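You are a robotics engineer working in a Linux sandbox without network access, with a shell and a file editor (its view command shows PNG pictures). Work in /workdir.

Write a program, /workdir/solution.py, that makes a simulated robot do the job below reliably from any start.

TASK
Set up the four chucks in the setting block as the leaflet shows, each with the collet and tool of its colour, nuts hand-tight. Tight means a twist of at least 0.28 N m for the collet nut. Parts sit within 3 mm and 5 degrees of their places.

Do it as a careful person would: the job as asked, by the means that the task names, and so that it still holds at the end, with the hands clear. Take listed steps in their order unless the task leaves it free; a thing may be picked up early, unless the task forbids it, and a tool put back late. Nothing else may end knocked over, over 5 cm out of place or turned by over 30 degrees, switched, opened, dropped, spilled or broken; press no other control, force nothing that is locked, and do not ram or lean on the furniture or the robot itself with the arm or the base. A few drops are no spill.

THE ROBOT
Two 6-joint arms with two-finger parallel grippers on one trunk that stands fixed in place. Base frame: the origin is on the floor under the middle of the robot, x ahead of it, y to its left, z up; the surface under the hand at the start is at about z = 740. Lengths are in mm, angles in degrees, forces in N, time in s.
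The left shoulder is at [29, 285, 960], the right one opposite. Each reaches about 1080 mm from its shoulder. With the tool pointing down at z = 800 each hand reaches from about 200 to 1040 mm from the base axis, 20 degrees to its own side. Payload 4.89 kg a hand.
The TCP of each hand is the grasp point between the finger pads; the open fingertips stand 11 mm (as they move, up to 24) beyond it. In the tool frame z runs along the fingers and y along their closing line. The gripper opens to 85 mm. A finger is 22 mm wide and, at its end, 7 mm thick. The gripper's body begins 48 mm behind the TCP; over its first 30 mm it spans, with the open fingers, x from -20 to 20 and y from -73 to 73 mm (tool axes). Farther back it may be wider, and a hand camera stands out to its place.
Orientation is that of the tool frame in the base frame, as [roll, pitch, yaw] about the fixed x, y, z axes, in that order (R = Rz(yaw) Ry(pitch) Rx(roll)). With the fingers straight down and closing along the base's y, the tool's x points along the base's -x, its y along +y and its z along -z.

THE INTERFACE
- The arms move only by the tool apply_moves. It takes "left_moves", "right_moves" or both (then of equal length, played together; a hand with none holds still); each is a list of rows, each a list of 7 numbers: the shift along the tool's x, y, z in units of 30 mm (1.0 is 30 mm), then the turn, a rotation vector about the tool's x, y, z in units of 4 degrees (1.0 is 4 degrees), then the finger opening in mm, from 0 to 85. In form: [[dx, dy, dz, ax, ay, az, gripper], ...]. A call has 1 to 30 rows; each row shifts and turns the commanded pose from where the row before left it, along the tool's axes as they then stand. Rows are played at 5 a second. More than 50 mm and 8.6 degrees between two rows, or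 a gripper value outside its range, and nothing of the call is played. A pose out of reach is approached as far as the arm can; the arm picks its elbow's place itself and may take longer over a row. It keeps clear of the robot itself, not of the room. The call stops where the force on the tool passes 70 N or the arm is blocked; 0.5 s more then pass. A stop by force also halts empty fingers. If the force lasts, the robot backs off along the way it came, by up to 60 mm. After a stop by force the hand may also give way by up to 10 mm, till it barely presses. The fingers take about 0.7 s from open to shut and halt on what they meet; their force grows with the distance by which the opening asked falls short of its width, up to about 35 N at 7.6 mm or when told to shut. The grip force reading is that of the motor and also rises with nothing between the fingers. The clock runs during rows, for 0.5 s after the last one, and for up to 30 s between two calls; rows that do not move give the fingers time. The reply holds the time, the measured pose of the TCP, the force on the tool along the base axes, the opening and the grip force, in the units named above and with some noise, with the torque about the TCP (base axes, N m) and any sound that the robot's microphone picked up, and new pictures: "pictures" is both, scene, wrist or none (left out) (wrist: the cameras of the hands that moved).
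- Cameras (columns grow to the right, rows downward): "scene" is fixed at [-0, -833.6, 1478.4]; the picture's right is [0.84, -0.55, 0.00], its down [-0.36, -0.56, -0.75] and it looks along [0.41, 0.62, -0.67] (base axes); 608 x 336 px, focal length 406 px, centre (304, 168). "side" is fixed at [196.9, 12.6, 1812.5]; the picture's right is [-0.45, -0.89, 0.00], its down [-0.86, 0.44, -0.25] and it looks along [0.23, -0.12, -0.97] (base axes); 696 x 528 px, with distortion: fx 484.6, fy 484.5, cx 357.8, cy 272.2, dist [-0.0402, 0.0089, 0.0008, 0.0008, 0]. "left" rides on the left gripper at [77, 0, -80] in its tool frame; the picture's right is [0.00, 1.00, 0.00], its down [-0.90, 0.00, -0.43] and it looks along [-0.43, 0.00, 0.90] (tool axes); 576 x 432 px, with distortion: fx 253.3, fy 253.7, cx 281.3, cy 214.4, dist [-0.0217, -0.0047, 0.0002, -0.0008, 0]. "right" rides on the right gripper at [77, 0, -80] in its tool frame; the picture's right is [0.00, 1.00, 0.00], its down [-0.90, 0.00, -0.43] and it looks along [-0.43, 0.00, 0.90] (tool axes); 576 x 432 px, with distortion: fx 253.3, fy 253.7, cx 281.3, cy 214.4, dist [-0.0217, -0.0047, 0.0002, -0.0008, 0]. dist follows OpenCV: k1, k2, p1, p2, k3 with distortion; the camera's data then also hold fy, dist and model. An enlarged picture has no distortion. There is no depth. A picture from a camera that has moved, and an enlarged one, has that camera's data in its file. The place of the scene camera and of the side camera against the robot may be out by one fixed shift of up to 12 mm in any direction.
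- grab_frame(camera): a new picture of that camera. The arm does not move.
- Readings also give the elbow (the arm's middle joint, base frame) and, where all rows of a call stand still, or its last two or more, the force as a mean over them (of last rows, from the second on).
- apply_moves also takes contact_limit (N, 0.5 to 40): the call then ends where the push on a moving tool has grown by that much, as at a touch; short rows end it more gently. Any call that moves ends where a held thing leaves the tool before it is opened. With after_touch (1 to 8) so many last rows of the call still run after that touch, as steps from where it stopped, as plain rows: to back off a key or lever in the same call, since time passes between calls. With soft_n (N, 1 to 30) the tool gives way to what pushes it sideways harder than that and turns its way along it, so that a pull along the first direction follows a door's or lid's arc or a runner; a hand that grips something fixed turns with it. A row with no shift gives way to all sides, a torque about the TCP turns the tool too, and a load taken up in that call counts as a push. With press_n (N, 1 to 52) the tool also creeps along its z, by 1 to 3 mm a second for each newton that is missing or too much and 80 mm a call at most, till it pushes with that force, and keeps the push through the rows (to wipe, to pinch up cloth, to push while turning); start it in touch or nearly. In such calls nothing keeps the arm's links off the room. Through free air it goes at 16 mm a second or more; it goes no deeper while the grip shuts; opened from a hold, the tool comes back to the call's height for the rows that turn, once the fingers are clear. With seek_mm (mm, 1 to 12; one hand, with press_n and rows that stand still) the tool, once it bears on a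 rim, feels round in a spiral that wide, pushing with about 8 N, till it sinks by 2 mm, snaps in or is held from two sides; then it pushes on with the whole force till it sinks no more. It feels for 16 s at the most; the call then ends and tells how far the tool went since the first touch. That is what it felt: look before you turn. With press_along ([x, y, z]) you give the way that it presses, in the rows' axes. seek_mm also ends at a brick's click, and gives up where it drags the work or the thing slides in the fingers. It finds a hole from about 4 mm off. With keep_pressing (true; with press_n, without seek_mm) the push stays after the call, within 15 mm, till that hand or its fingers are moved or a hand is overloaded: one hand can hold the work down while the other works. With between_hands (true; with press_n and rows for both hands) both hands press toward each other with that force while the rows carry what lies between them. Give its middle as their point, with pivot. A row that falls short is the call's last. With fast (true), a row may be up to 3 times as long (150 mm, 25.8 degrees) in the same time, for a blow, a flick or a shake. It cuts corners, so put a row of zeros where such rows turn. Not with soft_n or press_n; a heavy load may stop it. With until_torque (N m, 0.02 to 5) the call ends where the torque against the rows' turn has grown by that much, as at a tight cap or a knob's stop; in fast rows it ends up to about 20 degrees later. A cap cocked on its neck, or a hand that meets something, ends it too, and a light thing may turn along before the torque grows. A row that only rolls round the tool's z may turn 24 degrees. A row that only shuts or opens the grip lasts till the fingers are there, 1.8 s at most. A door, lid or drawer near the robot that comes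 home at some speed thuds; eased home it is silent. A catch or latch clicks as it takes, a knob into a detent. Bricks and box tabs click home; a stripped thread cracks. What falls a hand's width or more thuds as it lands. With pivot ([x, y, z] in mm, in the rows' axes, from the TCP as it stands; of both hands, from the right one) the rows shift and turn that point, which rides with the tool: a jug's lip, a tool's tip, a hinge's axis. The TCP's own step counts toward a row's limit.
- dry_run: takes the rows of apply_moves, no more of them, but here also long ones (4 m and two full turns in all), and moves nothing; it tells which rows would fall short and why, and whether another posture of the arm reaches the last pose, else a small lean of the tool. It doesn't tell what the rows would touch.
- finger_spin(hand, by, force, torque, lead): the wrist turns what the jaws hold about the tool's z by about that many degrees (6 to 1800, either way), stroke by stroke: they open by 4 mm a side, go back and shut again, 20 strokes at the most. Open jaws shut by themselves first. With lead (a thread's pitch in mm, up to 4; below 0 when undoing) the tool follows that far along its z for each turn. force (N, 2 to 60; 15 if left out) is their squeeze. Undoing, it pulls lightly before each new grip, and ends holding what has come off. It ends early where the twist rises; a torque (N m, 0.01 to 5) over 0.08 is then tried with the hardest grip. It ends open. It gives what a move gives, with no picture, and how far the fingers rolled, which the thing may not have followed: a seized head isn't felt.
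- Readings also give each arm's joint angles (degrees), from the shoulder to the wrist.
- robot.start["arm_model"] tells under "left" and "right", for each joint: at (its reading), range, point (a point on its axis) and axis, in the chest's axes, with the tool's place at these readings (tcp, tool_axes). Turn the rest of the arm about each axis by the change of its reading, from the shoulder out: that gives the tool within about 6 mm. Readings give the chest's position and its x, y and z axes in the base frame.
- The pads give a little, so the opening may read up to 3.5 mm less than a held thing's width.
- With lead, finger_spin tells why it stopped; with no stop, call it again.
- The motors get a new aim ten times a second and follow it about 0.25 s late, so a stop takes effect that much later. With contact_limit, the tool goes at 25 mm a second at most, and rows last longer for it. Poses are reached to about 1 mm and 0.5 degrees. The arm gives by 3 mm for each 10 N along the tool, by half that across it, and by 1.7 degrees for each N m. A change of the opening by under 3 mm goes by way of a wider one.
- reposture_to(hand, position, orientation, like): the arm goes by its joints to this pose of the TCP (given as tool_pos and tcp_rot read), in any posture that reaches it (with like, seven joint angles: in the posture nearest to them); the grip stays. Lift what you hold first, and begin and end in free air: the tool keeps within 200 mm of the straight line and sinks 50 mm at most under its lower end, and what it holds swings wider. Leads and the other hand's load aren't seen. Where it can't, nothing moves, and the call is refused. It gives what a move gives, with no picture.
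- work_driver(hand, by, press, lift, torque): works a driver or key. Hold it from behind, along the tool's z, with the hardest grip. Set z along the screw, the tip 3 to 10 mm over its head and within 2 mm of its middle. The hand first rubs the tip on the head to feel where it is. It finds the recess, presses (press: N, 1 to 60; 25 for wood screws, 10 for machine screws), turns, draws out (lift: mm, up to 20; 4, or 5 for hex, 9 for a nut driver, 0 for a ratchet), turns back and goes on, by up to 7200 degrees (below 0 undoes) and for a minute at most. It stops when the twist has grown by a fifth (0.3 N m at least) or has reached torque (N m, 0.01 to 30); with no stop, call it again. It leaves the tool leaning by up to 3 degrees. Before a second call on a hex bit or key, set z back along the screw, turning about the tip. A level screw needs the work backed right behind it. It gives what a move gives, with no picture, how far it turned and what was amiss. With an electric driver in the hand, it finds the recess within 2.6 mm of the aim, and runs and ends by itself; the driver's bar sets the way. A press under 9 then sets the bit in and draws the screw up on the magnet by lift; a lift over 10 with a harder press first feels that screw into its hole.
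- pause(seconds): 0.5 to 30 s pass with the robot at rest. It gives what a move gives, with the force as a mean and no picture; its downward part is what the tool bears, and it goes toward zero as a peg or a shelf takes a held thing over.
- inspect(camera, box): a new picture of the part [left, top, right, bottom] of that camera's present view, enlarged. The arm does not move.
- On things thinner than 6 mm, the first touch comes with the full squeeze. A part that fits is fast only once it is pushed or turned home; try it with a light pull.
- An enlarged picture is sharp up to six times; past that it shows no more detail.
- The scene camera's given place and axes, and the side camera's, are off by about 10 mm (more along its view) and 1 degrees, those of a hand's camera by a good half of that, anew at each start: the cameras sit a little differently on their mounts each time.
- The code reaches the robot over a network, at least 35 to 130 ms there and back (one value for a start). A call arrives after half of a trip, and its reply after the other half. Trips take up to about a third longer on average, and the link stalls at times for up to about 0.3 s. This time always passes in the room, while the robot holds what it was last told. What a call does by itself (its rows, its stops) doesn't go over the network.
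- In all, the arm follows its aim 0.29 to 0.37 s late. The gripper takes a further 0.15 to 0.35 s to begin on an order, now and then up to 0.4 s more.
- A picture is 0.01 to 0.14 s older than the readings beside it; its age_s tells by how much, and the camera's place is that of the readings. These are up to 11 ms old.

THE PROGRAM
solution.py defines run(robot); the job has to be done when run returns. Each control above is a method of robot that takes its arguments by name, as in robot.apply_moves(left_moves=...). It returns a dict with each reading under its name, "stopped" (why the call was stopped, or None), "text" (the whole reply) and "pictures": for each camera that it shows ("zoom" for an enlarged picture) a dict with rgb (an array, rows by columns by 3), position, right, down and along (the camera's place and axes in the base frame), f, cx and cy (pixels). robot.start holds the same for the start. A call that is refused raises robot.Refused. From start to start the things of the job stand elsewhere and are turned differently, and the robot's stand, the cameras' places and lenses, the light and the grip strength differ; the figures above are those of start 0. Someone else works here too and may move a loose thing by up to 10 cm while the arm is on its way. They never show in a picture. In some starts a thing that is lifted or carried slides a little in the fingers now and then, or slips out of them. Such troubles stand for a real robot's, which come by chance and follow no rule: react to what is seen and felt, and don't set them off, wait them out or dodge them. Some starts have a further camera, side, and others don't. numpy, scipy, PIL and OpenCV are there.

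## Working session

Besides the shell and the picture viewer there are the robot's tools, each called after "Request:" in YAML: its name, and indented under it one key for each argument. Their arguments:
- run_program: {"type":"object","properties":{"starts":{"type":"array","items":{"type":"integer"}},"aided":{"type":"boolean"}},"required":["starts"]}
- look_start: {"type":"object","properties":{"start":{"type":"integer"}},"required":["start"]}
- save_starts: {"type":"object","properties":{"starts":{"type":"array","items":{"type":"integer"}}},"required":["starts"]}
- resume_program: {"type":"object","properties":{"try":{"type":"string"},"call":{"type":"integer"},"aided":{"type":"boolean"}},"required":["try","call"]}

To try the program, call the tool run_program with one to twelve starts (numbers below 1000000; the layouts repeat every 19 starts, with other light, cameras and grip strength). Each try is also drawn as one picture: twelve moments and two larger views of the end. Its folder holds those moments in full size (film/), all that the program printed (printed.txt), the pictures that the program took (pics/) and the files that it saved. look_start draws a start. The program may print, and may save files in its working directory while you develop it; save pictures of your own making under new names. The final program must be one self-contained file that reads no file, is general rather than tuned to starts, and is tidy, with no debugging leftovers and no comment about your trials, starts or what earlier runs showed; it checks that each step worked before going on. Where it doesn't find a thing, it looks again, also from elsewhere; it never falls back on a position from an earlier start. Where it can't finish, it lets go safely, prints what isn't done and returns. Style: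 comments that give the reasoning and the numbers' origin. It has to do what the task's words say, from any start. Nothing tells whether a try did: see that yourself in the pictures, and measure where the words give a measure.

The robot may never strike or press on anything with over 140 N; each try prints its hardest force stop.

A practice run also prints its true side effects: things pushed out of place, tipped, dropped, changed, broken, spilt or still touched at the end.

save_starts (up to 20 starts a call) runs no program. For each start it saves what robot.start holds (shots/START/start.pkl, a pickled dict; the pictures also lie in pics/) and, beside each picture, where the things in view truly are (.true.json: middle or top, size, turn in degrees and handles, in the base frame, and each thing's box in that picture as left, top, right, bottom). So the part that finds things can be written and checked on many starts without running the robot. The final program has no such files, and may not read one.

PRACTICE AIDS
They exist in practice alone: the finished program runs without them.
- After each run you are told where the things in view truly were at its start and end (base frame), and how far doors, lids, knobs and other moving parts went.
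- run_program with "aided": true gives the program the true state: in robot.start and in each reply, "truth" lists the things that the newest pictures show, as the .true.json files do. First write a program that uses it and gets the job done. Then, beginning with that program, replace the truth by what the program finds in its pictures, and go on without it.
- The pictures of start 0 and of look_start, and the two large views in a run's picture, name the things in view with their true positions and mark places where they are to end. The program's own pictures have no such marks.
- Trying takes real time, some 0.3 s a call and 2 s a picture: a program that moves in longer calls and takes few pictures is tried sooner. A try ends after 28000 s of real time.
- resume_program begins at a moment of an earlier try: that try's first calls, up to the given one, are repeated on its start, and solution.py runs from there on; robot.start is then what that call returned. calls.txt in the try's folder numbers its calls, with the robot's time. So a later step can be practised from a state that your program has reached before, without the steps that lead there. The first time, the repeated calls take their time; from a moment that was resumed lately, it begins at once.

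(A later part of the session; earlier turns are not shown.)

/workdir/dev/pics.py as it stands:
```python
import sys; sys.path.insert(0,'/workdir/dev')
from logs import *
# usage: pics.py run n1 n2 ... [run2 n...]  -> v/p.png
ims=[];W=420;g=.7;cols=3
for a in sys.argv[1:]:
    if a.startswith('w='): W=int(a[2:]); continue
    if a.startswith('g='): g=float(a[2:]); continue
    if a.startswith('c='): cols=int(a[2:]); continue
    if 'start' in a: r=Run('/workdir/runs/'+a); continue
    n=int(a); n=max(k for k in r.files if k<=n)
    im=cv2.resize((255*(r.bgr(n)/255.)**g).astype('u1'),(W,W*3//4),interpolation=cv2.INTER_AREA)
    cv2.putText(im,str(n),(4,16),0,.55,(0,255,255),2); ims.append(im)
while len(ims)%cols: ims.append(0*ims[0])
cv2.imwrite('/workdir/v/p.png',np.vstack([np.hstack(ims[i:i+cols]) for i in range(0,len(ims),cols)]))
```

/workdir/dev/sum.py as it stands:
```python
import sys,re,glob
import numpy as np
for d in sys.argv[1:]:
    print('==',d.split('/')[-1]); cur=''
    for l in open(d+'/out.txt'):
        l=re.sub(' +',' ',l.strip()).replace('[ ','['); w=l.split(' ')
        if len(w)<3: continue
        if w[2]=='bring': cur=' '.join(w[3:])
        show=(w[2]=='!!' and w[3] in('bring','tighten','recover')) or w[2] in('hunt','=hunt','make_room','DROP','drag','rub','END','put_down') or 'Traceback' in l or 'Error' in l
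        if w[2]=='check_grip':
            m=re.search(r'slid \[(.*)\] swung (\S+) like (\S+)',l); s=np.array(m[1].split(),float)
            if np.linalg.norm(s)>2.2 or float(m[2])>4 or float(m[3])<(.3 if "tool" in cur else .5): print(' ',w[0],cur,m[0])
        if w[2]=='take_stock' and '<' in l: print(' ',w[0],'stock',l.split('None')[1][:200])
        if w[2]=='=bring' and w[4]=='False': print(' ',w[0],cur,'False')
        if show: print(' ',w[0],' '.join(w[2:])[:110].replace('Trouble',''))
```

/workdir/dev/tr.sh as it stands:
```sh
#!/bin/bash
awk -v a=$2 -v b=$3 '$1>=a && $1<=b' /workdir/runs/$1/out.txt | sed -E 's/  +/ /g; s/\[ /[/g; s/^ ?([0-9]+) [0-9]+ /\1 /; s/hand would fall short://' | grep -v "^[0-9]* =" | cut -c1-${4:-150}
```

Request:
run_program:
  starts: [259,260,261,262,263,264,265,266,267,268,269,270]

```text
start 259: the program ran to its end; ended at 2830 s after 2105 calls; force stops 0; side effects: none; picture: runs/022_start259/film.png
truly, at the start (base frame, mm): red-ringed chuck middle [450.0, 4.0, 797.0], turned 15.0 degrees; red collet middle [296.0, -194.0, 757.0], turned -153.0 degrees; red-collared touch stylus middle [440.0, -408.0, 788.0], turned -90.0 degrees; yellow-ringed chuck middle [537.0, 208.0, 797.0], turned 121.0 degrees; yellow collet middle [321.0, -298.0, 757.0], turned 119.0 degrees; yellow-collared twist drill middle [440.0, -366.0, 793.0], turned -90.0 degrees; green-ringed chuck middle [298.0, -73.0, 797.0], turned 154.0 degrees; green collet middle [408.0, -56.0, 757.0], turned 23.0 degrees; green-collared reamer middle [440.0, -282.0, 791.0], turned -90.0 degrees; blue-ringed chuck middle [359.0, 61.0, 797.0], turned 162.0 degrees; blue collet middle [504.0, -385.0, 757.0], turned -113.0 degrees; blue-collared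 countersink middle [487.0, -230.0, 780.0], turned 162.0 degrees; collet nut middle [441.0, -120.0, 752.0], turned -38.0 degrees; collet nut middle [494.0, -294.0, 752.0], turned -37.0 degrees; collet nut middle [400.0, -218.0, 752.0], turned -102.0 degrees; collet nut middle [369.0, -114.0, 752.0], turned 94.0 degrees
truly, at the end (base frame, mm): red-ringed chuck middle [530.0, 47.0, 803.0], turned -90.0 degrees; red collet middle [531.0, 47.0, 854.0], turned 94.0 degrees; red-collared touch stylus middle [531.0, 47.0, 882.0], turned -165.0 degrees; yellow-ringed chuck middle [530.0, -31.0, 803.0], turned -89.0 degrees; yellow collet middle [530.0, -31.0, 854.0], turned 151.0 degrees; yellow-collared twist drill middle [530.0, -31.0, 887.0], turned 19.0 degrees; green-ringed chuck middle [530.0, -109.0, 803.0], turned 91.0 degrees; green collet middle [530.0, -109.0, 854.0], turned 23.0 degrees; green-collared reamer middle [530.0, -109.0, 885.0], turned -58.0 degrees; blue-ringed chuck middle [530.0, -187.0, 803.0], turned 91.0 degrees; blue collet middle [530.0, -187.0, 854.0], turned -69.0 degrees; blue-collared countersink middle [531.0, -187.0, 877.0], turned 163.0 degrees; collet nut middle [532.0, 46.0, 864.0], turned -45.0 degrees; collet nut middle [530.0, -187.0, 863.0], turned 170.0 degrees; collet nut middle [530.0, -109.0, 863.0], turned 89.0 degrees; collet nut middle [530.0, -31.0, 863.0], turned -106.0 degrees
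T2: dev drop of yellow chuck
T1: dev drop of nut
T1: dev drop of red tool
T3: dev drop of green tool
T1: the red tool does not go in
T1: the red tool does not go in
T1: the red tool does not go in
T1: the red tool does not go in
T1: the red tool does not go in
T1: the red tool does not go in
T1: the nut of T1 does not come home
T1: the nut of T1 does not come home
T1: the fingers slip on the nut of T1
T1 (red): not done: tightening
T2 (yellow): done
T3 (green): done
T4 (blue): done

start 260: the program ran to its end; ended at 2677 s after 1966 calls; force stops 0; side effects: none; picture: runs/022_start260/film.png
truly, at the start (base frame, mm): red-ringed chuck middle [489.0, 245.0, 797.0], turned 150.0 degrees; red collet middle [433.0, -590.0, 757.0], turned 74.0 degrees; red-collared touch stylus middle [390.0, -558.0, 788.0], turned -90.0 degrees; yellow-ringed chuck middle [496.0, 118.0, 760.0], turned 90.0 degrees; yellow collet middle [286.0, -252.0, 757.0], turned 44.0 degrees; yellow-collared twist drill middle [390.0, -516.0, 793.0], turned -90.0 degrees; green-ringed chuck middle [406.0, -61.0, 797.0], turned -156.0 degrees; green collet middle [373.0, -249.0, 757.0], turned -33.0 degrees; green-collared reamer middle [390.0, -432.0, 791.0], turned -90.0 degrees; blue-ringed chuck middle [382.0, 170.0, 797.0], turned -107.0 degrees; blue collet middle [266.0, -325.0, 757.0], turned -174.0 degrees; blue-collared countersink middle [500.0, -467.0, 780.0], turned 113.0 degrees; collet nut middle [498.0, 23.0, 752.0], turned -53.0 degrees; collet nut middle [240.0, -52.0, 752.0], turned -24.0 degrees; collet nut middle [299.0, -124.0, 752.0], turned -168.0 degrees; collet nut middle [372.0, -177.0, 752.0], turned -31.0 degrees
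truly, at the end (base frame, mm): red-ringed chuck middle [480.0, -104.0, 803.0], turned 91.0 degrees; red collet middle [480.0, -104.0, 854.0], turned 123.0 degrees; red-collared touch stylus middle [480.0, -104.0, 882.0], turned -44.0 degrees; yellow-ringed chuck middle [480.0, -181.0, 803.0], turned 91.0 degrees; yellow collet middle [480.0, -182.0, 854.0], turned -168.0 degrees; yellow-collared twist drill middle [480.0, -182.0, 887.0], turned -19.0 degrees; green-ringed chuck middle [480.0, -259.0, 803.0], turned 90.0 degrees; green collet middle [480.0, -259.0, 854.0], turned -1.0 degrees; green-collared reamer middle [480.0, -259.0, 885.0], turned -13.0 degrees; blue-ringed chuck middle [480.0, -337.0, 803.0], turned 91.0 degrees; blue collet middle [480.0, -337.0, 854.0], turned -155.0 degrees; blue-collared countersink middle [480.0, -338.0, 877.0], turned 144.0 degrees; collet nut middle [480.0, -104.0, 863.0], turned 122.0 degrees; collet nut middle [480.0, -337.0, 863.0], turned 133.0 degrees; collet nut middle [480.0, -259.0, 863.0], turned -5.0 degrees; collet nut middle [480.0, -181.0, 863.0], turned 164.0 degrees
T2: dev drop of yellow chuck
T2: the yellow chuck slipped out of the fingers
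T2: something is in the way of the yellow chuck
T2: dev drop of yellow collet
T4: the blue collet is no longer where it was
T3: the nut slipped out of the fingers
T1: dev drop of red tool
T2: the yellow tool cannot be made out in the fingers
T3: dev drop of green tool
T1 (red): done
T2 (yellow): done
T3 (green): done
T4 (blue): done

start 261: the program ran to its end; ended at 1752 s after 1340 calls; force stops 0; side effects: none; picture: runs/022_start261/film.png
truly, at the start (base frame, mm): red-ringed chuck middle [707.0, 191.0, 797.0], turned -16.0 degrees; red collet middle [407.0, -37.0, 757.0], turned 69.0 degrees; red-collared touch stylus middle [540.0, -408.0, 788.0], turned -90.0 degrees; yellow-ringed chuck middle [418.0, 354.0, 797.0], turned 145.0 degrees; yellow collet middle [525.0, -486.0, 757.0], turned 87.0 degrees; yellow-collared twist drill middle [540.0, -366.0, 793.0], turned -90.0 degrees; green-ringed chuck middle [705.0, 113.0, 797.0], turned 114.0 degrees; green collet middle [546.0, -47.0, 757.0], turned -3.0 degrees; green-collared reamer middle [540.0, -282.0, 791.0], turned -90.0 degrees; blue-ringed chuck middle [565.0, 21.0, 797.0], turned 69.0 degrees; blue collet middle [631.0, -474.0, 757.0], turned -117.0 degrees; blue-collared countersink middle [528.0, -159.0, 780.0], turned -43.0 degrees; collet nut middle [438.0, -134.0, 752.0], turned 114.0 degrees; collet nut middle [383.0, 155.0, 752.0], turned 175.0 degrees; collet nut middle [467.0, 24.0, 752.0], turned -79.0 degrees; collet nut middle [698.0, -319.0, 752.0], turned 61.0 degrees
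truly, at the end (base frame, mm): red-ringed chuck middle [630.0, 47.0, 803.0], turned -89.0 degrees; red collet middle [630.0, 47.0, 854.0], turned 49.0 degrees; red-collared touch stylus middle [630.0, 47.0, 882.0], turned 17.0 degrees; yellow-ringed chuck middle [630.0, -32.0, 803.0], turned 91.0 degrees; yellow collet middle [630.0, -32.0, 854.0], turned 161.0 degrees; yellow-collared twist drill middle [631.0, -32.0, 887.0], turned -51.0 degrees; green-ringed chuck middle [630.0, -109.0, 803.0], turned 91.0 degrees; green collet middle [630.0, -109.0, 854.0], turned -2.0 degrees; green-collared reamer middle [630.0, -109.0, 885.0], turned -52.0 degrees; blue-ringed chuck middle [630.0, -187.0, 803.0], turned -91.0 degrees; blue-collared countersink middle [630.0, -187.0, 877.0], turned -77.0 degrees; collet nut middle [630.0, -32.0, 863.0], turned -70.0 degrees; collet nut middle [630.0, -187.0, 863.0], turned 0.0 degrees; collet nut middle [630.0, 47.0, 863.0], turned 83.0 degrees; collet nut middle [630.0, -109.0, 863.0], turned -123.0 degrees; yellow plug middle [477.0, -551.0, 748.0], turned 175.0 degrees
T3: dev drop of green chuck
T1: dev drop of red collet
T2: the yellow collet slipped out of the fingers
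T4: the nut slipped out of the fingers
T3: dev drop of green tool
T4: dev drop of blue tool
T1 (red): done
T2 (yellow): done
T3 (green): done
T4 (blue): done

start 262: the program ran to its end; ended at 1959 s after 1463 calls; force stops 0; side effects: none; picture: runs/022_start262/film.png
truly, at the start (base frame, mm): red-ringed chuck middle [529.0, 208.0, 797.0], turned 81.0 degrees; red collet middle [241.0, -642.0, 757.0], turned 148.0 degrees; red-collared touch stylus middle [390.0, -558.0, 788.0], turned -90.0 degrees; yellow-ringed chuck middle [533.0, -3.0, 797.0], turned 176.0 degrees; yellow collet middle [318.0, -158.0, 757.0], turned -148.0 degrees; yellow-collared twist drill middle [390.0, -516.0, 793.0], turned -90.0 degrees; green-ringed chuck middle [558.0, 107.0, 797.0], turned 11.0 degrees; green collet middle [374.0, -187.0, 757.0], turned 37.0 degrees; green-collared reamer middle [390.0, -432.0, 791.0], turned -90.0 degrees; blue-ringed chuck middle [318.0, 230.0, 797.0], turned -169.0 degrees; blue collet middle [248.0, -470.0, 757.0], turned 164.0 degrees; blue-collared countersink middle [259.0, -351.0, 780.0], turned 76.0 degrees; collet nut middle [324.0, -75.0, 752.0], turned -74.0 degrees; collet nut middle [417.0, -266.0, 752.0], turned -81.0 degrees; collet nut middle [393.0, -374.0, 752.0], turned -12.0 degrees; collet nut middle [316.0, -252.0, 752.0], turned -34.0 degrees
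truly, at the end (base frame, mm): red-ringed chuck middle [480.0, -104.0, 803.0], turned -90.0 degrees; red collet middle [480.0, -104.0, 854.0], turned -123.0 degrees; red-collared touch stylus middle [480.0, -104.0, 882.0], turned 1.0 degrees; yellow-ringed chuck middle [480.0, -181.0, 803.0], turned 90.0 degrees; yellow collet middle [480.0, -181.0, 854.0], turned -147.0 degrees; yellow-collared twist drill middle [480.0, -181.0, 887.0], turned 132.0 degrees; green-ringed chuck middle [480.0, -259.0, 803.0], turned -90.0 degrees; green collet middle [479.0, -259.0, 854.0], turned 37.0 degrees; green-collared reamer middle [479.0, -259.0, 885.0], turned 37.0 degrees; blue-ringed chuck middle [480.0, -337.0, 803.0], turned 90.0 degrees; blue collet middle [480.0, -338.0, 854.0], turned -152.0 degrees; blue-collared countersink middle [480.0, -338.0, 877.0], turned 110.0 degrees; collet nut middle [480.0, -104.0, 863.0], turned 40.0 degrees; collet nut middle [480.0, -181.0, 863.0], turned 96.0 degrees; collet nut middle [480.0, -259.0, 863.0], turned 149.0 degrees; collet nut middle [480.0, -337.0, 863.0], turned 142.0 degrees
T1: dev drop of red chuck
T3: the green chuck slipped out of the fingers
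T1: dev drop of nut
T1: the nut slipped out of the fingers
T2: the nut slipped out of the fingers
T2: dev drop of yellow tool
T4: dev drop of blue tool
T1 (red): done
T2 (yellow): done
T3 (green): done
T4 (blue): done

start 263: the program ran to its end; ended at 1742 s after 1274 calls; force stops 0; side effects: none; picture: runs/022_start263/film.png
truly, at the start (base frame, mm): red-ringed chuck middle [473.0, -19.0, 797.0], turned -160.0 degrees; red collet middle [390.0, -278.0, 757.0], turned 98.0 degrees; red-collared touch stylus middle [440.0, -508.0, 788.0], turned -90.0 degrees; yellow-ringed chuck middle [302.0, 129.0, 797.0], turned -143.0 degrees; yellow collet middle [439.0, -321.0, 757.0], turned -6.0 degrees; yellow-collared twist drill middle [440.0, -466.0, 793.0], turned -90.0 degrees; green-ringed chuck middle [519.0, 261.0, 760.0], turned 172.0 degrees; green collet middle [563.0, -459.0, 757.0], turned 58.0 degrees; green-collared reamer middle [440.0, -382.0, 791.0], turned -90.0 degrees; blue-ringed chuck middle [409.0, -199.0, 797.0], turned -71.0 degrees; blue collet middle [474.0, -246.0, 757.0], turned -42.0 degrees; blue-collared countersink middle [400.0, -451.0, 780.0], turned 109.0 degrees; collet nut middle [309.0, -46.0, 752.0], turned -123.0 degrees; collet nut middle [522.0, 65.0, 752.0], turned 66.0 degrees; collet nut middle [335.0, -216.0, 752.0], turned 141.0 degrees; collet nut middle [314.0, -120.0, 752.0], turned -20.0 degrees
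truly, at the end (base frame, mm): red-ringed chuck middle [530.0, -53.0, 803.0], turned 90.0 degrees; red collet middle [531.0, -53.0, 854.0], turned 112.0 degrees; red-collared touch stylus middle [530.0, -53.0, 882.0], turned 149.0 degrees; yellow-ringed chuck middle [530.0, -131.0, 803.0], turned 90.0 degrees; yellow collet middle [530.0, -131.0, 854.0], turned 53.0 degrees; yellow-collared twist drill middle [530.0, -131.0, 887.0], turned 69.0 degrees; green-ringed chuck middle [530.0, -209.0, 803.0], turned 91.0 degrees; green collet middle [530.0, -209.0, 854.0], turned 108.0 degrees; green-collared reamer middle [530.0, -209.0, 885.0], turned -59.0 degrees; blue-ringed chuck middle [530.0, -287.0, 803.0], turned -91.0 degrees; blue collet middle [530.0, -287.0, 854.0], turned -40.0 degrees; blue-collared countersink middle [530.0, -287.0, 877.0], turned 139.0 degrees; collet nut middle [530.0, -287.0, 863.0], turned 39.0 degrees; collet nut middle [530.0, -53.0, 863.0], turned -111.0 degrees; collet nut middle [530.0, -131.0, 863.0], turned -44.0 degrees; collet nut middle [530.0, -209.0, 863.0], turned 141.0 degrees
T1: dev drop of red chuck
T1: dev drop of nut
T1: dev drop of red tool
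T2: dev drop of yellow tool
T1 (red): done
T2 (yellow): done
T3 (green): done
T4 (blue): done

start 264: the program ran to its end; ended at 2550 s after 1988 calls; force stops 0; side effects: none; picture: runs/022_start264/film.png
truly, at the start (base frame, mm): red-ringed chuck middle [662.0, 158.0, 797.0], turned 73.0 degrees; red collet middle [676.0, 51.0, 757.0], turned 13.0 degrees; red-collared touch stylus middle [740.0, -308.0, 788.0], turned -90.0 degrees; yellow-ringed chuck middle [600.0, 302.0, 797.0], turned 56.0 degrees; yellow collet middle [867.0, -312.0, 757.0], turned 112.0 degrees; yellow-collared twist drill middle [740.0, -266.0, 793.0], turned -90.0 degrees; green-ringed chuck middle [787.0, 446.0, 760.0], turned -176.0 degrees; green collet middle [716.0, -124.0, 757.0], turned -42.0 degrees; green-collared reamer middle [740.0, -182.0, 791.0], turned -90.0 degrees; blue-ringed chuck middle [742.0, 124.0, 797.0], turned -99.0 degrees; blue collet middle [810.0, -243.0, 757.0], turned 104.0 degrees; blue-collared countersink middle [591.0, -319.0, 780.0], turned 84.0 degrees; collet nut middle [714.0, 460.0, 752.0], turned -104.0 degrees; collet nut middle [726.0, -58.0, 752.0], turned -74.0 degrees; collet nut middle [635.0, -31.0, 752.0], turned -57.0 degrees; collet nut middle [648.0, -370.0, 752.0], turned -28.0 degrees
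truly, at the end (base frame, mm): red-ringed chuck middle [830.0, 147.0, 803.0], turned -91.0 degrees; red collet middle [831.0, 146.0, 854.0], turned 11.0 degrees; red-collared touch stylus middle [831.0, 146.0, 882.0], turned -107.0 degrees; yellow-ringed chuck middle [830.0, 69.0, 803.0], turned -90.0 degrees; yellow collet middle [830.0, 69.0, 854.0], turned 115.0 degrees; yellow-collared twist drill middle [830.0, 69.0, 887.0], turned 32.0 degrees; green-ringed chuck middle [180.0, 88.0, 64.0], turned 89.0 degrees; green collet middle [716.0, -124.0, 757.0], turned -42.0 degrees; green-collared reamer middle [740.0, -182.0, 791.0], turned -90.0 degrees; blue-ringed chuck middle [830.0, -87.0, 803.0], turned 90.0 degrees; blue collet middle [830.0, -87.0, 854.0], turned 38.0 degrees; blue-collared countersink middle [830.0, -87.0, 877.0], turned -110.0 degrees; collet nut middle [714.0, 460.0, 752.0], turned -104.0 degrees; collet nut middle [830.0, 147.0, 863.0], turned 102.0 degrees; collet nut middle [830.0, 69.0, 863.0], turned 104.0 degrees; collet nut middle [830.0, -87.0, 863.0], turned -137.0 degrees
T3: dev drop of green chuck
T3: the green chuck is nowhere to be seen
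T3: the green chuck is nowhere to be seen
T3: the green chuck is nowhere to be seen
T3: the green chuck is nowhere to be seen
T3: the green chuck is nowhere to be seen
T3: the green chuck is nowhere to be seen
T3: the green chuck is nowhere to be seen
T3: the green chuck is nowhere to be seen
T4: dev drop of blue collet
T2: dev drop of yellow tool
T1 (red): done
T2 (yellow): done
T3 (green): not done: chuck, collet, nut, tool, tightening
T4 (blue): done

start 265: the program ran to its end; ended at 4454 s after 3624 calls; force stops 0; side effects: th chuck0 on the floor; picture: runs/022_start265/film.png
truly, at the start (base frame, mm): red-ringed chuck middle [786.0, 142.0, 797.0], turned 119.0 degrees; red collet middle [741.0, -355.0, 757.0], turned 105.0 degrees; red-collared touch stylus middle [640.0, -408.0, 788.0], turned -90.0 degrees; yellow-ringed chuck middle [504.0, 90.0, 797.0], turned 34.0 degrees; yellow collet middle [618.0, -162.0, 757.0], turned 28.0 degrees; yellow-collared twist drill middle [640.0, -366.0, 793.0], turned -90.0 degrees; green-ringed chuck middle [648.0, 351.0, 760.0], turned 168.0 degrees; green collet middle [491.0, -41.0, 757.0], turned 119.0 degrees; green-collared reamer middle [640.0, -282.0, 791.0], turned -90.0 degrees; blue-ringed chuck middle [615.0, 24.0, 760.0], turned 84.0 degrees; blue collet middle [630.0, -214.0, 757.0], turned -16.0 degrees; blue-collared countersink middle [760.0, -288.0, 780.0], turned 87.0 degrees; collet nut middle [531.0, -136.0, 752.0], turned 113.0 degrees; collet nut middle [613.0, -75.0, 752.0], turned -92.0 degrees; collet nut middle [569.0, -14.0, 752.0], turned -77.0 degrees; collet nut middle [496.0, -319.0, 752.0], turned -149.0 degrees
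truly, at the end (base frame, mm): red-ringed chuck middle [294.0, 78.0, 19.0], turned -5.0 degrees; red collet middle [741.0, -355.0, 757.0], turned 105.0 degrees; red-collared touch stylus middle [640.0, -408.0, 788.0], turned -90.0 degrees; yellow-ringed chuck middle [730.0, -31.0, 803.0], turned -91.0 degrees; yellow collet middle [730.0, -31.0, 854.0], turned 42.0 degrees; yellow-collared twist drill middle [688.0, 18.0, 747.0], turned 0.0 degrees; green-ringed chuck middle [730.0, -108.0, 803.0], turned -91.0 degrees; green collet middle [730.0, -108.0, 854.0], turned 121.0 degrees; green-collared reamer middle [730.0, -108.0, 885.0], turned -74.0 degrees; blue-ringed chuck middle [730.0, -187.0, 803.0], turned 89.0 degrees; blue collet middle [730.0, -187.0, 854.0], turned 46.0 degrees; blue-collared countersink middle [730.0, -187.0, 877.0], turned -74.0 degrees; collet nut middle [730.0, -187.0, 863.0], turned -84.0 degrees; collet nut middle [730.0, -31.0, 865.0], turned -92.0 degrees; collet nut middle [730.0, -108.0, 863.0], turned 82.0 degrees; collet nut middle [496.0, -319.0, 752.0], turned -149.0 degrees
T1: dev drop of red chuck
T1: the red chuck is no longer where it was
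T4: the blue chuck slipped out of the fingers
T1: the red chuck slipped out of the fingers
T1: the red chuck is nowhere to be seen
T1: the red chuck is nowhere to be seen
T1: the red chuck is nowhere to be seen
T1: the red chuck is nowhere to be seen
T1: the red chuck is nowhere to be seen
T1: the red chuck is nowhere to be seen
T2: dev drop of yellow tool
T4: dev drop of blue tool
T2: the yellow tool lies out of the fingers' reach
T4: the blue tool slipped out of the fingers
T2: the yellow tool lies out of the fingers' reach
T2: the yellow tool lies out of the fingers' reach
T2: the yellow tool lies out of the fingers' reach
T2: the yellow tool is no longer where it was
T2: the yellow tool is no longer where it was
T2: the yellow tool lies out of the fingers' reach
T1 (red): not done: chuck, collet, nut, tool, tightening
T2 (yellow): not done: tool, tightening
T3 (green): done
T4 (blue): done

start 266: the program ran to its end; ended at 2161 s after 1587 calls; force stops 0; side effects: none; picture: runs/022_start266/film.png
truly, at the start (base frame, mm): red-ringed chuck middle [418.0, 207.0, 797.0], turned -162.0 degrees; red collet middle [566.0, -613.0, 757.0], turned -141.0 degrees; red-collared touch stylus middle [490.0, -558.0, 788.0], turned -90.0 degrees; yellow-ringed chuck middle [336.0, -86.0, 797.0], turned 100.0 degrees; yellow collet middle [424.0, -606.0, 757.0], turned -65.0 degrees; yellow-collared twist drill middle [490.0, -516.0, 793.0], turned -90.0 degrees; green-ringed chuck middle [462.0, -82.0, 760.0], turned -89.0 degrees; green collet middle [321.0, -152.0, 751.0], turned -88.0 degrees; green-collared reamer middle [490.0, -432.0, 791.0], turned -90.0 degrees; blue-ringed chuck middle [380.0, -163.0, 760.0], turned -65.0 degrees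; blue collet middle [337.0, -295.0, 757.0], turned -77.0 degrees; blue-collared countersink middle [499.0, -353.0, 780.0], turned 18.0 degrees; collet nut middle [585.0, 151.0, 752.0], turned -78.0 degrees; collet nut middle [491.0, -272.0, 752.0], turned -173.0 degrees; collet nut middle [588.0, 29.0, 752.0], turned 103.0 degrees; collet nut middle [470.0, -206.0, 752.0], turned -82.0 degrees
truly, at the end (base frame, mm): red-ringed chuck middle [580.0, -103.0, 803.0], turned 91.0 degrees; red collet middle [580.0, -103.0, 854.0], turned -85.0 degrees; red-collared touch stylus middle [580.0, -103.0, 882.0], turned -119.0 degrees; yellow-ringed chuck middle [580.0, -181.0, 803.0], turned 91.0 degrees; yellow collet middle [580.0, -181.0, 854.0], turned 50.0 degrees; yellow-collared twist drill middle [580.0, -181.0, 887.0], turned 87.0 degrees; green-ringed chuck middle [580.0, -259.0, 803.0], turned 91.0 degrees; green collet middle [580.0, -259.0, 854.0], turned 129.0 degrees; green-collared reamer middle [580.0, -259.0, 885.0], turned -72.0 degrees; blue-ringed chuck middle [580.0, -337.0, 803.0], turned 91.0 degrees; blue collet middle [580.0, -338.0, 854.0], turned -47.0 degrees; blue-collared countersink middle [580.0, -338.0, 877.0], turned 18.0 degrees; collet nut middle [580.0, -337.0, 863.0], turned 84.0 degrees; collet nut middle [580.0, -259.0, 863.0], turned -14.0 degrees; collet nut middle [580.0, -103.0, 863.0], turned -64.0 degrees; collet nut middle [580.0, -181.0, 863.0], turned 78.0 degrees
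T3: dev drop of green chuck
T1: dev drop of red collet
T1: the red collet slipped out of the fingers
T2: the yellow collet slipped out of the fingers
T1: dev drop of red tool
T3: dev drop of green tool
T1 (red): done
T2 (yellow): done
T3 (green): done
T4 (blue): done

start 267: the program ran to its end; ended at 1905 s after 1421 calls; force stops 0; side effects: none; picture: runs/022_start267/film.png
truly, at the start (base frame, mm): red-ringed chuck middle [425.0, 322.0, 797.0], turned 106.0 degrees; red collet middle [479.0, -281.0, 757.0], turned -10.0 degrees; red-collared touch stylus middle [390.0, -408.0, 788.0], turned -90.0 degrees; yellow-ringed chuck middle [387.0, -138.0, 797.0], turned -13.0 degrees; yellow collet middle [287.0, -127.0, 757.0], turned 166.0 degrees; yellow-collared twist drill middle [390.0, -366.0, 793.0], turned -90.0 degrees; green-ringed chuck middle [292.0, 341.0, 797.0], turned 112.0 degrees; green collet middle [228.0, -361.0, 757.0], turned 0.0 degrees; green-collared reamer middle [390.0, -282.0, 791.0], turned -90.0 degrees; blue-ringed chuck middle [361.0, -38.0, 797.0], turned -33.0 degrees; blue collet middle [404.0, -221.0, 757.0], turned 11.0 degrees; blue-collared countersink middle [452.0, -347.0, 780.0], turned 179.0 degrees; collet nut middle [285.0, -43.0, 752.0], turned 97.0 degrees; collet nut middle [361.0, 79.0, 752.0], turned -56.0 degrees; collet nut middle [339.0, -221.0, 752.0], turned -150.0 degrees; collet nut middle [530.0, -341.0, 752.0], turned 97.0 degrees
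truly, at the end (base frame, mm): red-ringed chuck middle [480.0, 47.0, 803.0], turned -89.0 degrees; red collet middle [480.0, 47.0, 854.0], turned -24.0 degrees; red-collared touch stylus middle [480.0, 47.0, 882.0], turned 0.0 degrees; yellow-ringed chuck middle [480.0, -32.0, 803.0], turned -89.0 degrees; yellow collet middle [480.0, -32.0, 854.0], turned 169.0 degrees; yellow-collared twist drill middle [480.0, -32.0, 887.0], turned -41.0 degrees; green-ringed chuck middle [480.0, -109.0, 803.0], turned 91.0 degrees; green collet middle [480.0, -109.0, 854.0], turned 31.0 degrees; green-collared reamer middle [481.0, -109.0, 885.0], turned -90.0 degrees; blue-ringed chuck middle [480.0, -188.0, 803.0], turned -89.0 degrees; blue collet middle [481.0, -188.0, 854.0], turned 2.0 degrees; blue-collared countersink middle [481.0, -187.0, 877.0], turned 68.0 degrees; collet nut middle [480.0, -109.0, 863.0], turned -102.0 degrees; collet nut middle [480.0, 47.0, 863.0], turned 67.0 degrees; collet nut middle [480.0, -32.0, 863.0], turned 41.0 degrees; collet nut middle [480.0, -188.0, 863.0], turned -58.0 degrees
T1: dev drop of red chuck
T4: dev drop of blue collet
T1: the nut slipped out of the fingers
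T3: dev drop of green tool
T4: the blue tool slipped out of the fingers
T4: dev drop of blue tool
T1 (red): done
T2 (yellow): done
T3 (green): done
T4 (blue): done

start 268: the program ran to its end; ended at 2864 s after 2288 calls; force stops 0; side effects: none; picture: runs/022_start268/film.png
truly, at the start (base frame, mm): red-ringed chuck middle [304.0, 235.0, 797.0], turned 10.0 degrees; red collet middle [288.0, -217.0, 757.0], turned 69.0 degrees; red-collared touch stylus middle [440.0, -408.0, 788.0], turned -90.0 degrees; yellow-ringed chuck middle [325.0, 30.0, 797.0], turned 178.0 degrees; yellow collet middle [311.0, -135.0, 757.0], turned -23.0 degrees; yellow-collared twist drill middle [440.0, -366.0, 793.0], turned -90.0 degrees; green-ringed chuck middle [467.0, 75.0, 760.0], turned -171.0 degrees; green collet middle [308.0, -463.0, 757.0], turned -135.0 degrees; green-collared reamer middle [440.0, -282.0, 791.0], turned -90.0 degrees; blue-ringed chuck middle [440.0, -114.0, 763.0], turned 33.0 degrees; blue collet middle [579.0, -363.0, 757.0], turned 118.0 degrees; blue-collared countersink middle [452.0, -40.0, 780.0], turned 71.0 degrees; collet nut middle [424.0, 22.0, 752.0], turned -65.0 degrees; collet nut middle [567.0, 215.0, 752.0], turned 162.0 degrees; collet nut middle [366.0, -120.0, 752.0], turned -88.0 degrees; collet nut middle [435.0, -211.0, 752.0], turned -133.0 degrees
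truly, at the end (base frame, mm): red-ringed chuck middle [530.0, 47.0, 803.0], turned -90.0 degrees; red collet middle [529.0, 47.0, 854.0], turned 85.0 degrees; red-collared touch stylus middle [530.0, 47.0, 882.0], turned 16.0 degrees; yellow-ringed chuck middle [530.0, -32.0, 803.0], turned 91.0 degrees; yellow collet middle [530.0, -31.0, 854.0], turned -24.0 degrees; yellow-collared twist drill middle [530.0, -31.0, 887.0], turned -62.0 degrees; green-ringed chuck middle [530.0, -110.0, 803.0], turned 91.0 degrees; green collet middle [530.0, -109.0, 854.0], turned 47.0 degrees; green-collared reamer middle [530.0, -109.0, 885.0], turned -116.0 degrees; blue-ringed chuck middle [530.0, -188.0, 803.0], turned 89.0 degrees; blue collet middle [530.0, -188.0, 854.0], turned 148.0 degrees; blue-collared countersink middle [530.0, -188.0, 877.0], turned 155.0 degrees; collet nut middle [530.0, 47.0, 863.0], turned 112.0 degrees; collet nut middle [530.0, -188.0, 863.0], turned -78.0 degrees; collet nut middle [530.0, -32.0, 863.0], turned 118.0 degrees; collet nut middle [530.0, -110.0, 863.0], turned 27.0 degrees
T2: the yellow chuck slipped out of the fingers
T2: the yellow chuck slipped out of the fingers
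T4: dev drop of blue chuck
T3: dev drop of green collet
T3: the fingers did not close on the green collet
T2: the nut is no longer where it was
T4: the nut slipped out of the fingers
T4: the nut slipped out of the fingers
T3: dev drop of green tool
T4: dev drop of blue tool
T1 (red): done
T2 (yellow): done
T3 (green): done
T4 (blue): done

start 269: the program ran to its end; ended at 1770 s after 1269 calls; force stops 0; side effects: none; picture: runs/022_start269/film.png
truly, at the start (base frame, mm): red-ringed chuck middle [422.0, -208.0, 797.0], turned -76.0 degrees; red collet middle [240.0, -325.0, 757.0], turned 56.0 degrees; red-collared touch stylus middle [390.0, -558.0, 788.0], turned -90.0 degrees; yellow-ringed chuck middle [337.0, -151.0, 760.0], turned -24.0 degrees; yellow collet middle [348.0, -607.0, 757.0], turned 118.0 degrees; yellow-collared twist drill middle [390.0, -516.0, 793.0], turned -90.0 degrees; green-ringed chuck middle [246.0, 114.0, 797.0], turned -73.0 degrees; green collet middle [249.0, -512.0, 757.0], turned -75.0 degrees; green-collared reamer middle [390.0, -432.0, 791.0], turned -90.0 degrees; blue-ringed chuck middle [389.0, -71.0, 760.0], turned 97.0 degrees; blue collet middle [428.0, -635.0, 757.0], turned 47.0 degrees; blue-collared countersink middle [231.0, -395.0, 780.0], turned -11.0 degrees; collet nut middle [529.0, 171.0, 752.0], turned 107.0 degrees; collet nut middle [327.0, -258.0, 752.0], turned -140.0 degrees; collet nut middle [362.0, -349.0, 752.0], turned -176.0 degrees; collet nut middle [255.0, -171.0, 752.0], turned -148.0 degrees
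truly, at the end (base frame, mm): red-ringed chuck middle [480.0, -103.0, 803.0], turned -89.0 degrees; red collet middle [480.0, -103.0, 854.0], turned 47.0 degrees; red-collared touch stylus middle [480.0, -103.0, 882.0], turned -147.0 degrees; yellow-ringed chuck middle [480.0, -182.0, 803.0], turned -89.0 degrees; yellow collet middle [480.0, -182.0, 854.0], turned -156.0 degrees; yellow-collared twist drill middle [480.0, -182.0, 887.0], turned -20.0 degrees; green-ringed chuck middle [480.0, -259.0, 803.0], turned 91.0 degrees; green collet middle [480.0, -259.0, 854.0], turned -29.0 degrees; green-collared reamer middle [480.0, -259.0, 885.0], turned -83.0 degrees; blue-ringed chuck middle [480.0, -337.0, 803.0], turned -89.0 degrees; blue collet middle [480.0, -337.0, 854.0], turned 74.0 degrees; blue-collared countersink middle [480.0, -337.0, 877.0], turned -140.0 degrees; collet nut middle [480.0, -337.0, 863.0], turned -122.0 degrees; collet nut middle [480.0, -103.0, 863.0], turned 51.0 degrees; collet nut middle [480.0, -182.0, 863.0], turned -1.0 degrees; collet nut middle [480.0, -259.0, 863.0], turned 28.0 degrees
T2: dev drop of yellow chuck
T1: dev drop of red collet
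T1: dev drop of red tool
T4: dev drop of blue tool
T1 (red): done
T2 (yellow): done
T3 (green): done
T4 (blue): done

start 270: the program ran to its end; ended at 2136 s after 1591 calls; force stops 0; side effects: none; picture: runs/022_start270/film.png
truly, at the start (base frame, mm): red-ringed chuck middle [562.0, 214.0, 797.0], turned 126.0 degrees; red collet middle [420.0, -327.0, 757.0], turned -12.0 degrees; red-collared touch stylus middle [440.0, -508.0, 788.0], turned -90.0 degrees; yellow-ringed chuck middle [295.0, 53.0, 797.0], turned 122.0 degrees; yellow collet middle [506.0, -425.0, 757.0], turned -13.0 degrees; yellow-collared twist drill middle [440.0, -466.0, 793.0], turned -90.0 degrees; green-ringed chuck middle [573.0, 51.0, 797.0], turned 67.0 degrees; green collet middle [273.0, -284.0, 757.0], turned 150.0 degrees; green-collared reamer middle [440.0, -382.0, 791.0], turned -90.0 degrees; blue-ringed chuck middle [345.0, -26.0, 760.0], turned 9.0 degrees; blue collet middle [452.0, -243.0, 757.0], turned -170.0 degrees; blue-collared countersink middle [443.0, -175.0, 780.0], turned 128.0 degrees; collet nut middle [339.0, -98.0, 752.0], turned 20.0 degrees; collet nut middle [375.0, -182.0, 752.0], turned 57.0 degrees; collet nut middle [296.0, -207.0, 752.0], turned -132.0 degrees; collet nut middle [425.0, -95.0, 752.0], turned -168.0 degrees
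truly, at the end (base frame, mm): red-ringed chuck middle [530.0, -54.0, 803.0], turned -89.0 degrees; red collet middle [530.0, -54.0, 854.0], turned 79.0 degrees; red-collared touch stylus middle [530.0, -54.0, 882.0], turned 16.0 degrees; yellow-ringed chuck middle [530.0, -131.0, 803.0], turned 90.0 degrees; yellow collet middle [530.0, -131.0, 854.0], turned 4.0 degrees; yellow-collared twist drill middle [530.0, -131.0, 887.0], turned -88.0 degrees; green-ringed chuck middle [530.0, -209.0, 803.0], turned -90.0 degrees; green collet middle [530.0, -208.0, 854.0], turned -177.0 degrees; green-collared reamer middle [530.0, -208.0, 885.0], turned 25.0 degrees; blue-ringed chuck middle [530.0, -288.0, 803.0], turned 90.0 degrees; blue collet middle [530.0, -287.0, 854.0], turned 51.0 degrees; blue-collared countersink middle [530.0, -287.0, 877.0], turned 118.0 degrees; collet nut middle [530.0, -209.0, 863.0], turned 180.0 degrees; collet nut middle [530.0, -131.0, 863.0], turned -126.0 degrees; collet nut middle [530.0, -288.0, 863.0], turned 44.0 degrees; collet nut middle [530.0, -54.0, 863.0], turned -13.0 degrees
T1: dev drop of red chuck
T4: the blue chuck slipped out of the fingers
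T4: the blue collet slipped out of the fingers
T1: dev drop of nut
T2: dev drop of yellow tool
T4: dev drop of blue tool
T1 (red): done
T2 (yellow): done
T3 (green): done
T4 (blue): done
```

```bash
cd /workdir; python3 dev/sum.py runs/022_start259 | cut -c1-170 | head -40; n=$(grep "DROP <nut" runs/022_start259/out.txt | awk '{print $1}'); dev/tr.sh 022_start259 $n $((n+150)) 150 | grep -v "orient" | head -70
```

```text
== 022_start259
  114 hunt blue tool [32] ((0.38, <blue tool [486.3 -230.8 740.7] t0.3@129>))
  123 =hunt -> True cpu7
  178 DROP <yellow chuck [530.1 -31.3 835.1] t0.3@41> 12 16
  180 !! bring ('dev drop of yellow chuck')
  258 stock  15: <yellow chuck [647.5 -160. 743.6] t74.2@94> cpu15
  362 1 yellow chuck 0 slid [2.1 0.2 -0. ] swung 15.0 like 0.70
  366 1 yellow chuck 0 slid [1.8 -0. 3.7] swung 2.4 like 0.68
  505 DROP <nut [527.4 44.1 887.7] t0.1@-27> 13 14
  507 !! bring ('dev drop of nut')
  748 DROP <red tool [441.2 45.9 856.6] t0.3@117> 13 22
  750 !! bring ('dev drop of red tool')
  828 stock  4: <red tool [438.7 -19.4 746. ] t89.4@81> cpu5
  865 DROP <green tool [532.2 -109.2 897.4] t0.3@139> 11 13
  867 !! bring ('dev drop of green tool')
  941 stock  2: <red tool [438.9 -19.6 745.4] t89.1@80> cpu3
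  977 make_room <red tool [440.7 -19.2 745.3] t89.9@82> [24]
  977 drag <red tool [440.7 -19.2 745.3] t89.9@82>
  991 0 red tool 0 False
  1068 stock  1: <red tool [360.3 -19.4 746. ] t90.2@82> cpu4
  1113 !! bring ('the red tool does not go in')
  1113 put_down right
  1194 stock  1: <red tool [397.8 -161.6 746.1] t89.8@90> cpu4
  1236 !! bring ('the red tool does not go in')
  1236 put_down right
  1317 stock  1: <red tool [356.5 -27.6 744.7] t88.6@91> cpu3
  1360 !! bring ('the red tool does not go in')
  1360 put_down right
  1439 stock  1: <red tool [327.3 -162. 743.3] t87.0@90> cpu4
  1481 !! bring ('the red tool does not go in')
  1481 put_down right
  1562 stock  1: <red tool [402.4 -86. 745. ] t88.7@90> cpu3
  1605 !! bring ('the red tool does not go in')
  1605 put_down right
  1686 stock  1: <red tool [298.7 -73. 743. ] t86.8@91> cpu4
  1728 !! bring ('the red tool does not go in')
  1728 put_down right
  1807 stock  1: <red tool [402.4 -177.6 746.1] t89.1@90> cpu4
  1900 !! tighten ('the nut of T1 does not come home')
  1949 !! tighten ('the nut of T1 does not come home')
505 DROP <nut [527.4 44.1 887.7] t0.1@-27> 13 14
507 !! hover Trouble('dev drop of nut')
507 !! bring Trouble('dev drop of nut')
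509 recover 0 nut
509 park right
517 fit red chuck ([529.3 46.8 745.9] t0.0@0, 0.65)
517 fit red chuck ([529.2 47.1 745.9] t0.0@0, 0.77)
517 fit nut ([529.9 48.1 853.3] t1.2@-47, 0.47)
517 fit nut ([529.8 47.9 853.4] t1.1@-43, 0.45)
517 height_over_seat left 0 nut -> -2.70 
517 survey 
585 take_stock [32] -> None 7: cpu8
585 bring 1 nut 0
585 plans -> [6] cpu2
588 fit nut ([368.6 -114.2 740.5] t0.0@-80, 1.00)
588 take <nut [368.6 -114.2 740.5] t0.0@-80> Plan(right [368.6 -114.3 765.9] l0@-80 y30 o56)
588 reach_down <nut [368.6 -114.2 740.5] t0.0@-80> Plan(right [368.6 -114.3 765.9] l0@-80 y30 o56)
590 feel_to right 767.94 5 -> False [369.6 -114.8 768.8] l0@-123 y30 
591 feel_to right 765.94 4 1.50 -> False [369.6 -113.9 765.6] l0@-105 y30 
595 hover right 1 -> None [528.6 -30.6 917.5] l0@-105 y30 
597 fit yellow chuck ([529.6 -31.5 745.4] t0.0@0, 0.78)
597 check_grip right (, ) -> None slid [-0.3 0.3 0.4] swung 0.6 like 0.81 
597 fit yellow chuck ([529.9 -32. 745.3] t0.0@0, 0.77)
597 sight right 1 -> [529.9 -32. 855.3] <nut [528. -30.6 892.1] t0.5@-157> 
599 feel_to right 888.25 4 -> False [531.8 -32.3 862.1] t0.3@-104 
601 feel_to right 881.75 4 2 -> False [530.5 -31.8 857.1] t0.4@-81 
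602 feel_to right 878.75 4 3 -> True [530.4 -31.7 856.4] t0.3@-104 
608 fit yellow chuck ([530.1 -31.7 746.1] t0.0@0, 0.58)
608 fit yellow chuck ([529.7 -31.3 745.6] t0.0@0, 0.78)
608 fit nut ([529.3 -31.1 855.6] t0.2@-32, 0.91)
608 fit nut ([529.3 -31.1 855.6] t0.2@-36, 0.91)
608 height_over_seat right 1 nut -> -0.39 
608 start_nut 1
612 feel_to right 885.38 5 -> False [530.2 -32.5 885.3] l0@-0 y90 
619 stroke right 180 20 0.25 1.12 -> False 
623 stroke right 180 20 0.25 1.12 -> False 
627 stroke right 180 20 0.25 1.12 -> False 
631 stroke right 180 20 0.25 1.12 -> False 
636 fit yellow chuck ([529.9 -31.3 746. ] t0.0@0, 0.52)
636 fit yellow chuck ([529.8 -31. 745.4] t0.0@0, 0.81)
636 fit nut ([529.4 -31.2 852.5] t0.2@165, 0.89)
636 fit nut ([529.4 -31.2 852.5] t0.1@171, 0.89)
636 height_over_seat right 1 nut -> -3.46 
636 bring 2 nut 0
636 plans -> [6] 
639 fit nut ([398.5 -218.3 741.4] t0.1@157, 0.91)
639 take <nut [398.5 -218.3 741.4] t0.1@157> Plan(right [398.5 -218.3 766.8] l0@157 y0 o56)
639 reach_down <nut [398.5 -218.3 741.4] t0.1@157> Plan(right [398.5 -218.3 766.8] l0@157 y0 o56)
641 feel_to right 768.81 5 -> False [399.5 -217.8 770.1] l0@135 y-0 
642 feel_to right 766.81 4 1.50 -> False [398.7 -217.6 767.2] l0@135 y-0 
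646 hover right 2 -> None [528.3 -109.8 914.2] l0@-124 y30 
648 fit green chuck ([529.8 -109.7 745.4] t0.0@0, 0.77)
648 check_grip right (, ) -> None slid [-1.4 0.2 1.4] swung 0.3 like 0.63 
648 fit green chuck ([529.8 -109.5 745.8] t0.0@0, 0.75)
648 sight right 2 -> [529.8 -109.5 855.8] <nut [529.2 -109. 886.9] t0.3@-169> 
649 feel_to right 890.65 4 -> False [530.6 -107.7 863.4] t0.3@-169 
651 feel_to right 884.15 4 2 -> False [529.7 -109.8 858. ] t0.3@-169 
652 feel_to right 881.15 4 3 -> True [530.3 -109. 855.9] t0.3@174 
```

```bash
cd /workdir && python3 dev/pics.py w=450 022_start259 514 517 633 636 1090 1092; dev/tr.sh 022_start259 1807 2000 150 | grep -v "orient\|fit" | awk '{k=$2" "$3" "$4" "$5" "$6" "$NF} k!=p{print} {p=k}' | head -40; for d in 022_start262 022_start263 022_start270; do grep -A14 "DROP <nut" runs/$d/out.txt | grep "DROP\|height_over\|fit nut" | sed -E 's/  +/ /g'; done; grep -h -A14 "DROP <nut" runs/01[59]*/out.txt | grep "DROP\|height_over" | sed -E 's/  +/ /g'
```

```text
1807 take_stock [32] -> None 1: <red tool [402.4 -177.6 746.1] t89.1@90> cpu4
1807 bring 0 red tool 4
1807 examine <red tool [402.4 -177.6 746.1] t89.1@90>
1816 plans -> [5] cpu3
1819 take <red tool [403.7 -177. 745.9] t90.1@90> Plan(right [403.5 -126.3 767.5] l10@90 y90 o26)
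1819 reach_down <red tool [403.7 -177. 745.9] t90.1@90> Plan(right [403.5 -126.3 767.5] l10@90 y90 o26)
1821 feel_to right 769.55 5 -> False [404.2 -127. 769.8] l10@89 y90 
1822 feel_to right 767.55 4 1.50 -> False [403.1 -126.6 767.7] l10@89 y90 
1826 hover right 0 -> None [509.1 41. 945.5] l80@-165 y15 
1828 check_grip right (, ) -> None slid [0.8 0.1 -0.5] swung 0.3 like 0.64 
1828 sight right 0 -> [529.3 46.4 836.2] <red tool [529.8 46.3 894.6] t0.4@160> 
1829 feel_to right 923.73 4 -> True [528.7 46.4 880.6] t0.4@150 
1832 hover right 0 -> None [509.4 41. 948.2] l80@-165 y15 
1834 check_grip right (, ) -> None slid [-0.2 0. -0. ] swung 0.1 like 0.67 
1834 sight right 0 -> [529.5 46.2 835.9] <red tool [529.7 46.5 897.3] t0.1@92> 
1835 feel_to right 923.30 4 -> True [529.1 45.9 879.1] t0.2@62 
1838 hover right 0 -> None [509.2 40.2 947.8] l80@-164 y16 
1840 check_grip right (, ) -> None slid [0. 0. -0.1] swung 0.1 like 0.64 
1840 sight right 0 -> [529.3 46.4 836.1] <red tool [529.4 45.9 896.9] t0.2@106> 
1841 feel_to right 923.49 4 -> False [528.4 45.9 873. ] t0.2@144 
1846 feel_to right 916.99 4 2 -> False [529.2 46. 865.1] t0.1@106 
1847 feel_to right 884.99 4 3 -> True [529.6 45.1 841.8] t0.2@106 
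1853 height_over_seat right 0 red tool -> -0.48 
1853 tighten 0
1859 feel_to left 886.98 5 -> False [527.3 47.8 887.1] l0@135 y90 
1864 stroke left 180 20 0.20 0.75 -> False 
1900 !! tighten Trouble('the nut of T1 does not come home')
1901 tighten 0
1905 feel_to left 886.98 5 -> False [528.5 46.2 887.1] l0@90 y90 
1913 stroke left 180 20 0.20 0.75 -> False 
1949 !! tighten Trouble('the nut of T1 does not come home')
1950 tighten 0
1954 feel_to left 886.98 5 -> False [530.4 45.9 887. ] l0@-90 y90 
1962 stroke left 180 20 0.20 0.75 -> False 
1990 stroke left 180 20 0.20 0.75 -> True 
1994 stroke left 45 3 0.44 -> False 
1998 stroke left 45 3 0.38 -> False 
 588 779 DROP <nut [ 481.1 -103. 887.1] t0.2@95> 7 11
 596 787 fit nut ([ 480.1 -103.3 853.5] t0.1@96, 0.06)
 596 787 fit nut ([ 479.9 -103.3 854.1] t0.1@60, 0.05)
 596 787 height_over_seat right 0 nut -> inf 
 667 858 fit nut ([316.7 -97.8 740.3] t0.1@-154, 0.96)
 463 596 DROP <nut [471.2 -52.3 884.1] t0.4@173> 6 13
 475 616 fit nut ([530.9 -52.3 853.3] t0.0@-12, 0.14)
 475 616 fit nut ([530.2 -53.1 856.7] t0.2@-109, 0.09)
 475 616 height_over_seat right 0 nut -> inf 
 546 685 fit nut ([449.6 -41.4 739.6] t0.1@175, 1.00)
 881 1119 DROP <nut [530. -53.8 890.2] t0.1@20> 7 10
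 893 1138 fit nut ([530. -52.9 853.4] t0.2@-99, 0.08)
 893 1138 fit nut ([529.6 -53.3 855. ] t0.1@32, 0.07)
 893 1138 height_over_seat right 0 nut -> inf 
 712 972 DROP <nut [479.9 47.5 888.7] t0.2@5> 10 11
 725 990 height_over_seat left 0 nut -> -0.09 
1205 1413 DROP <nut [441.2 -56. 874.8] t0.2@-25> 2 10
1213 1422 height_over_seat right 0 nut -> inf 
 682 941 DROP <nut [480. -53.2 888.8] t0.2@112> 5 10
 690 950 height_over_seat right 0 nut -> inf 
1598 1945 DROP <nut [588.2 -74.8 886. ] t4.0@-68> 8 17
1607 1955 !! height_over_seat Trouble('the left arm was stopped on its way')
 617 801 DROP <nut [390.5 -16.1 845.3] t0.3@-3> 5 14
 625 809 height_over_seat right 0 nut -> inf 
 603 772 DROP <nut [531.1 46. 887. ] t0.1@45> 5 10
 616 788 height_over_seat left 0 nut -> inf 
 915 1195 DROP <nut [503.4 45.9 884.6] t0.1@111> 8 14
 928 1213 height_over_seat left 0 nut -> inf 
 907 1084 DROP <nut [631.6 43.7 887.7] t0.2@138> 7 9
 920 1100 height_over_seat left 0 nut -> -0.27 
 590 799 DROP <nut [ 479. -102. 889.8] t0.3@30> 9 10
 598 808 height_over_seat right 0 nut -> -0.37 
 657 921 DROP <nut [728.6 45.1 887.1] t0.1@91> 11 13
 665 930 height_over_seat left 0 nut -> -0.24 
 500 700 DROP <nut [ 450.3 -103.2 884.2] t0.2@-103> 5 11
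 508 708 height_over_seat right 0 nut -> inf 
 438 582 DROP <nut [478. -3.4 889.1] t0.3@30> 10 11
 446 590 height_over_seat right 0 nut -> -0.59 
 626 898 DROP <nut [531.8 47.4 888.9] t0.3@7> 4 9
 638 916 height_over_seat left 0 nut -> inf 
 891 1214 DROP <nut [529.5 96.3 888.2] t0.2@-67> 11 13
 899 1223 height_over_seat left 0 nut -> -0.58 
```

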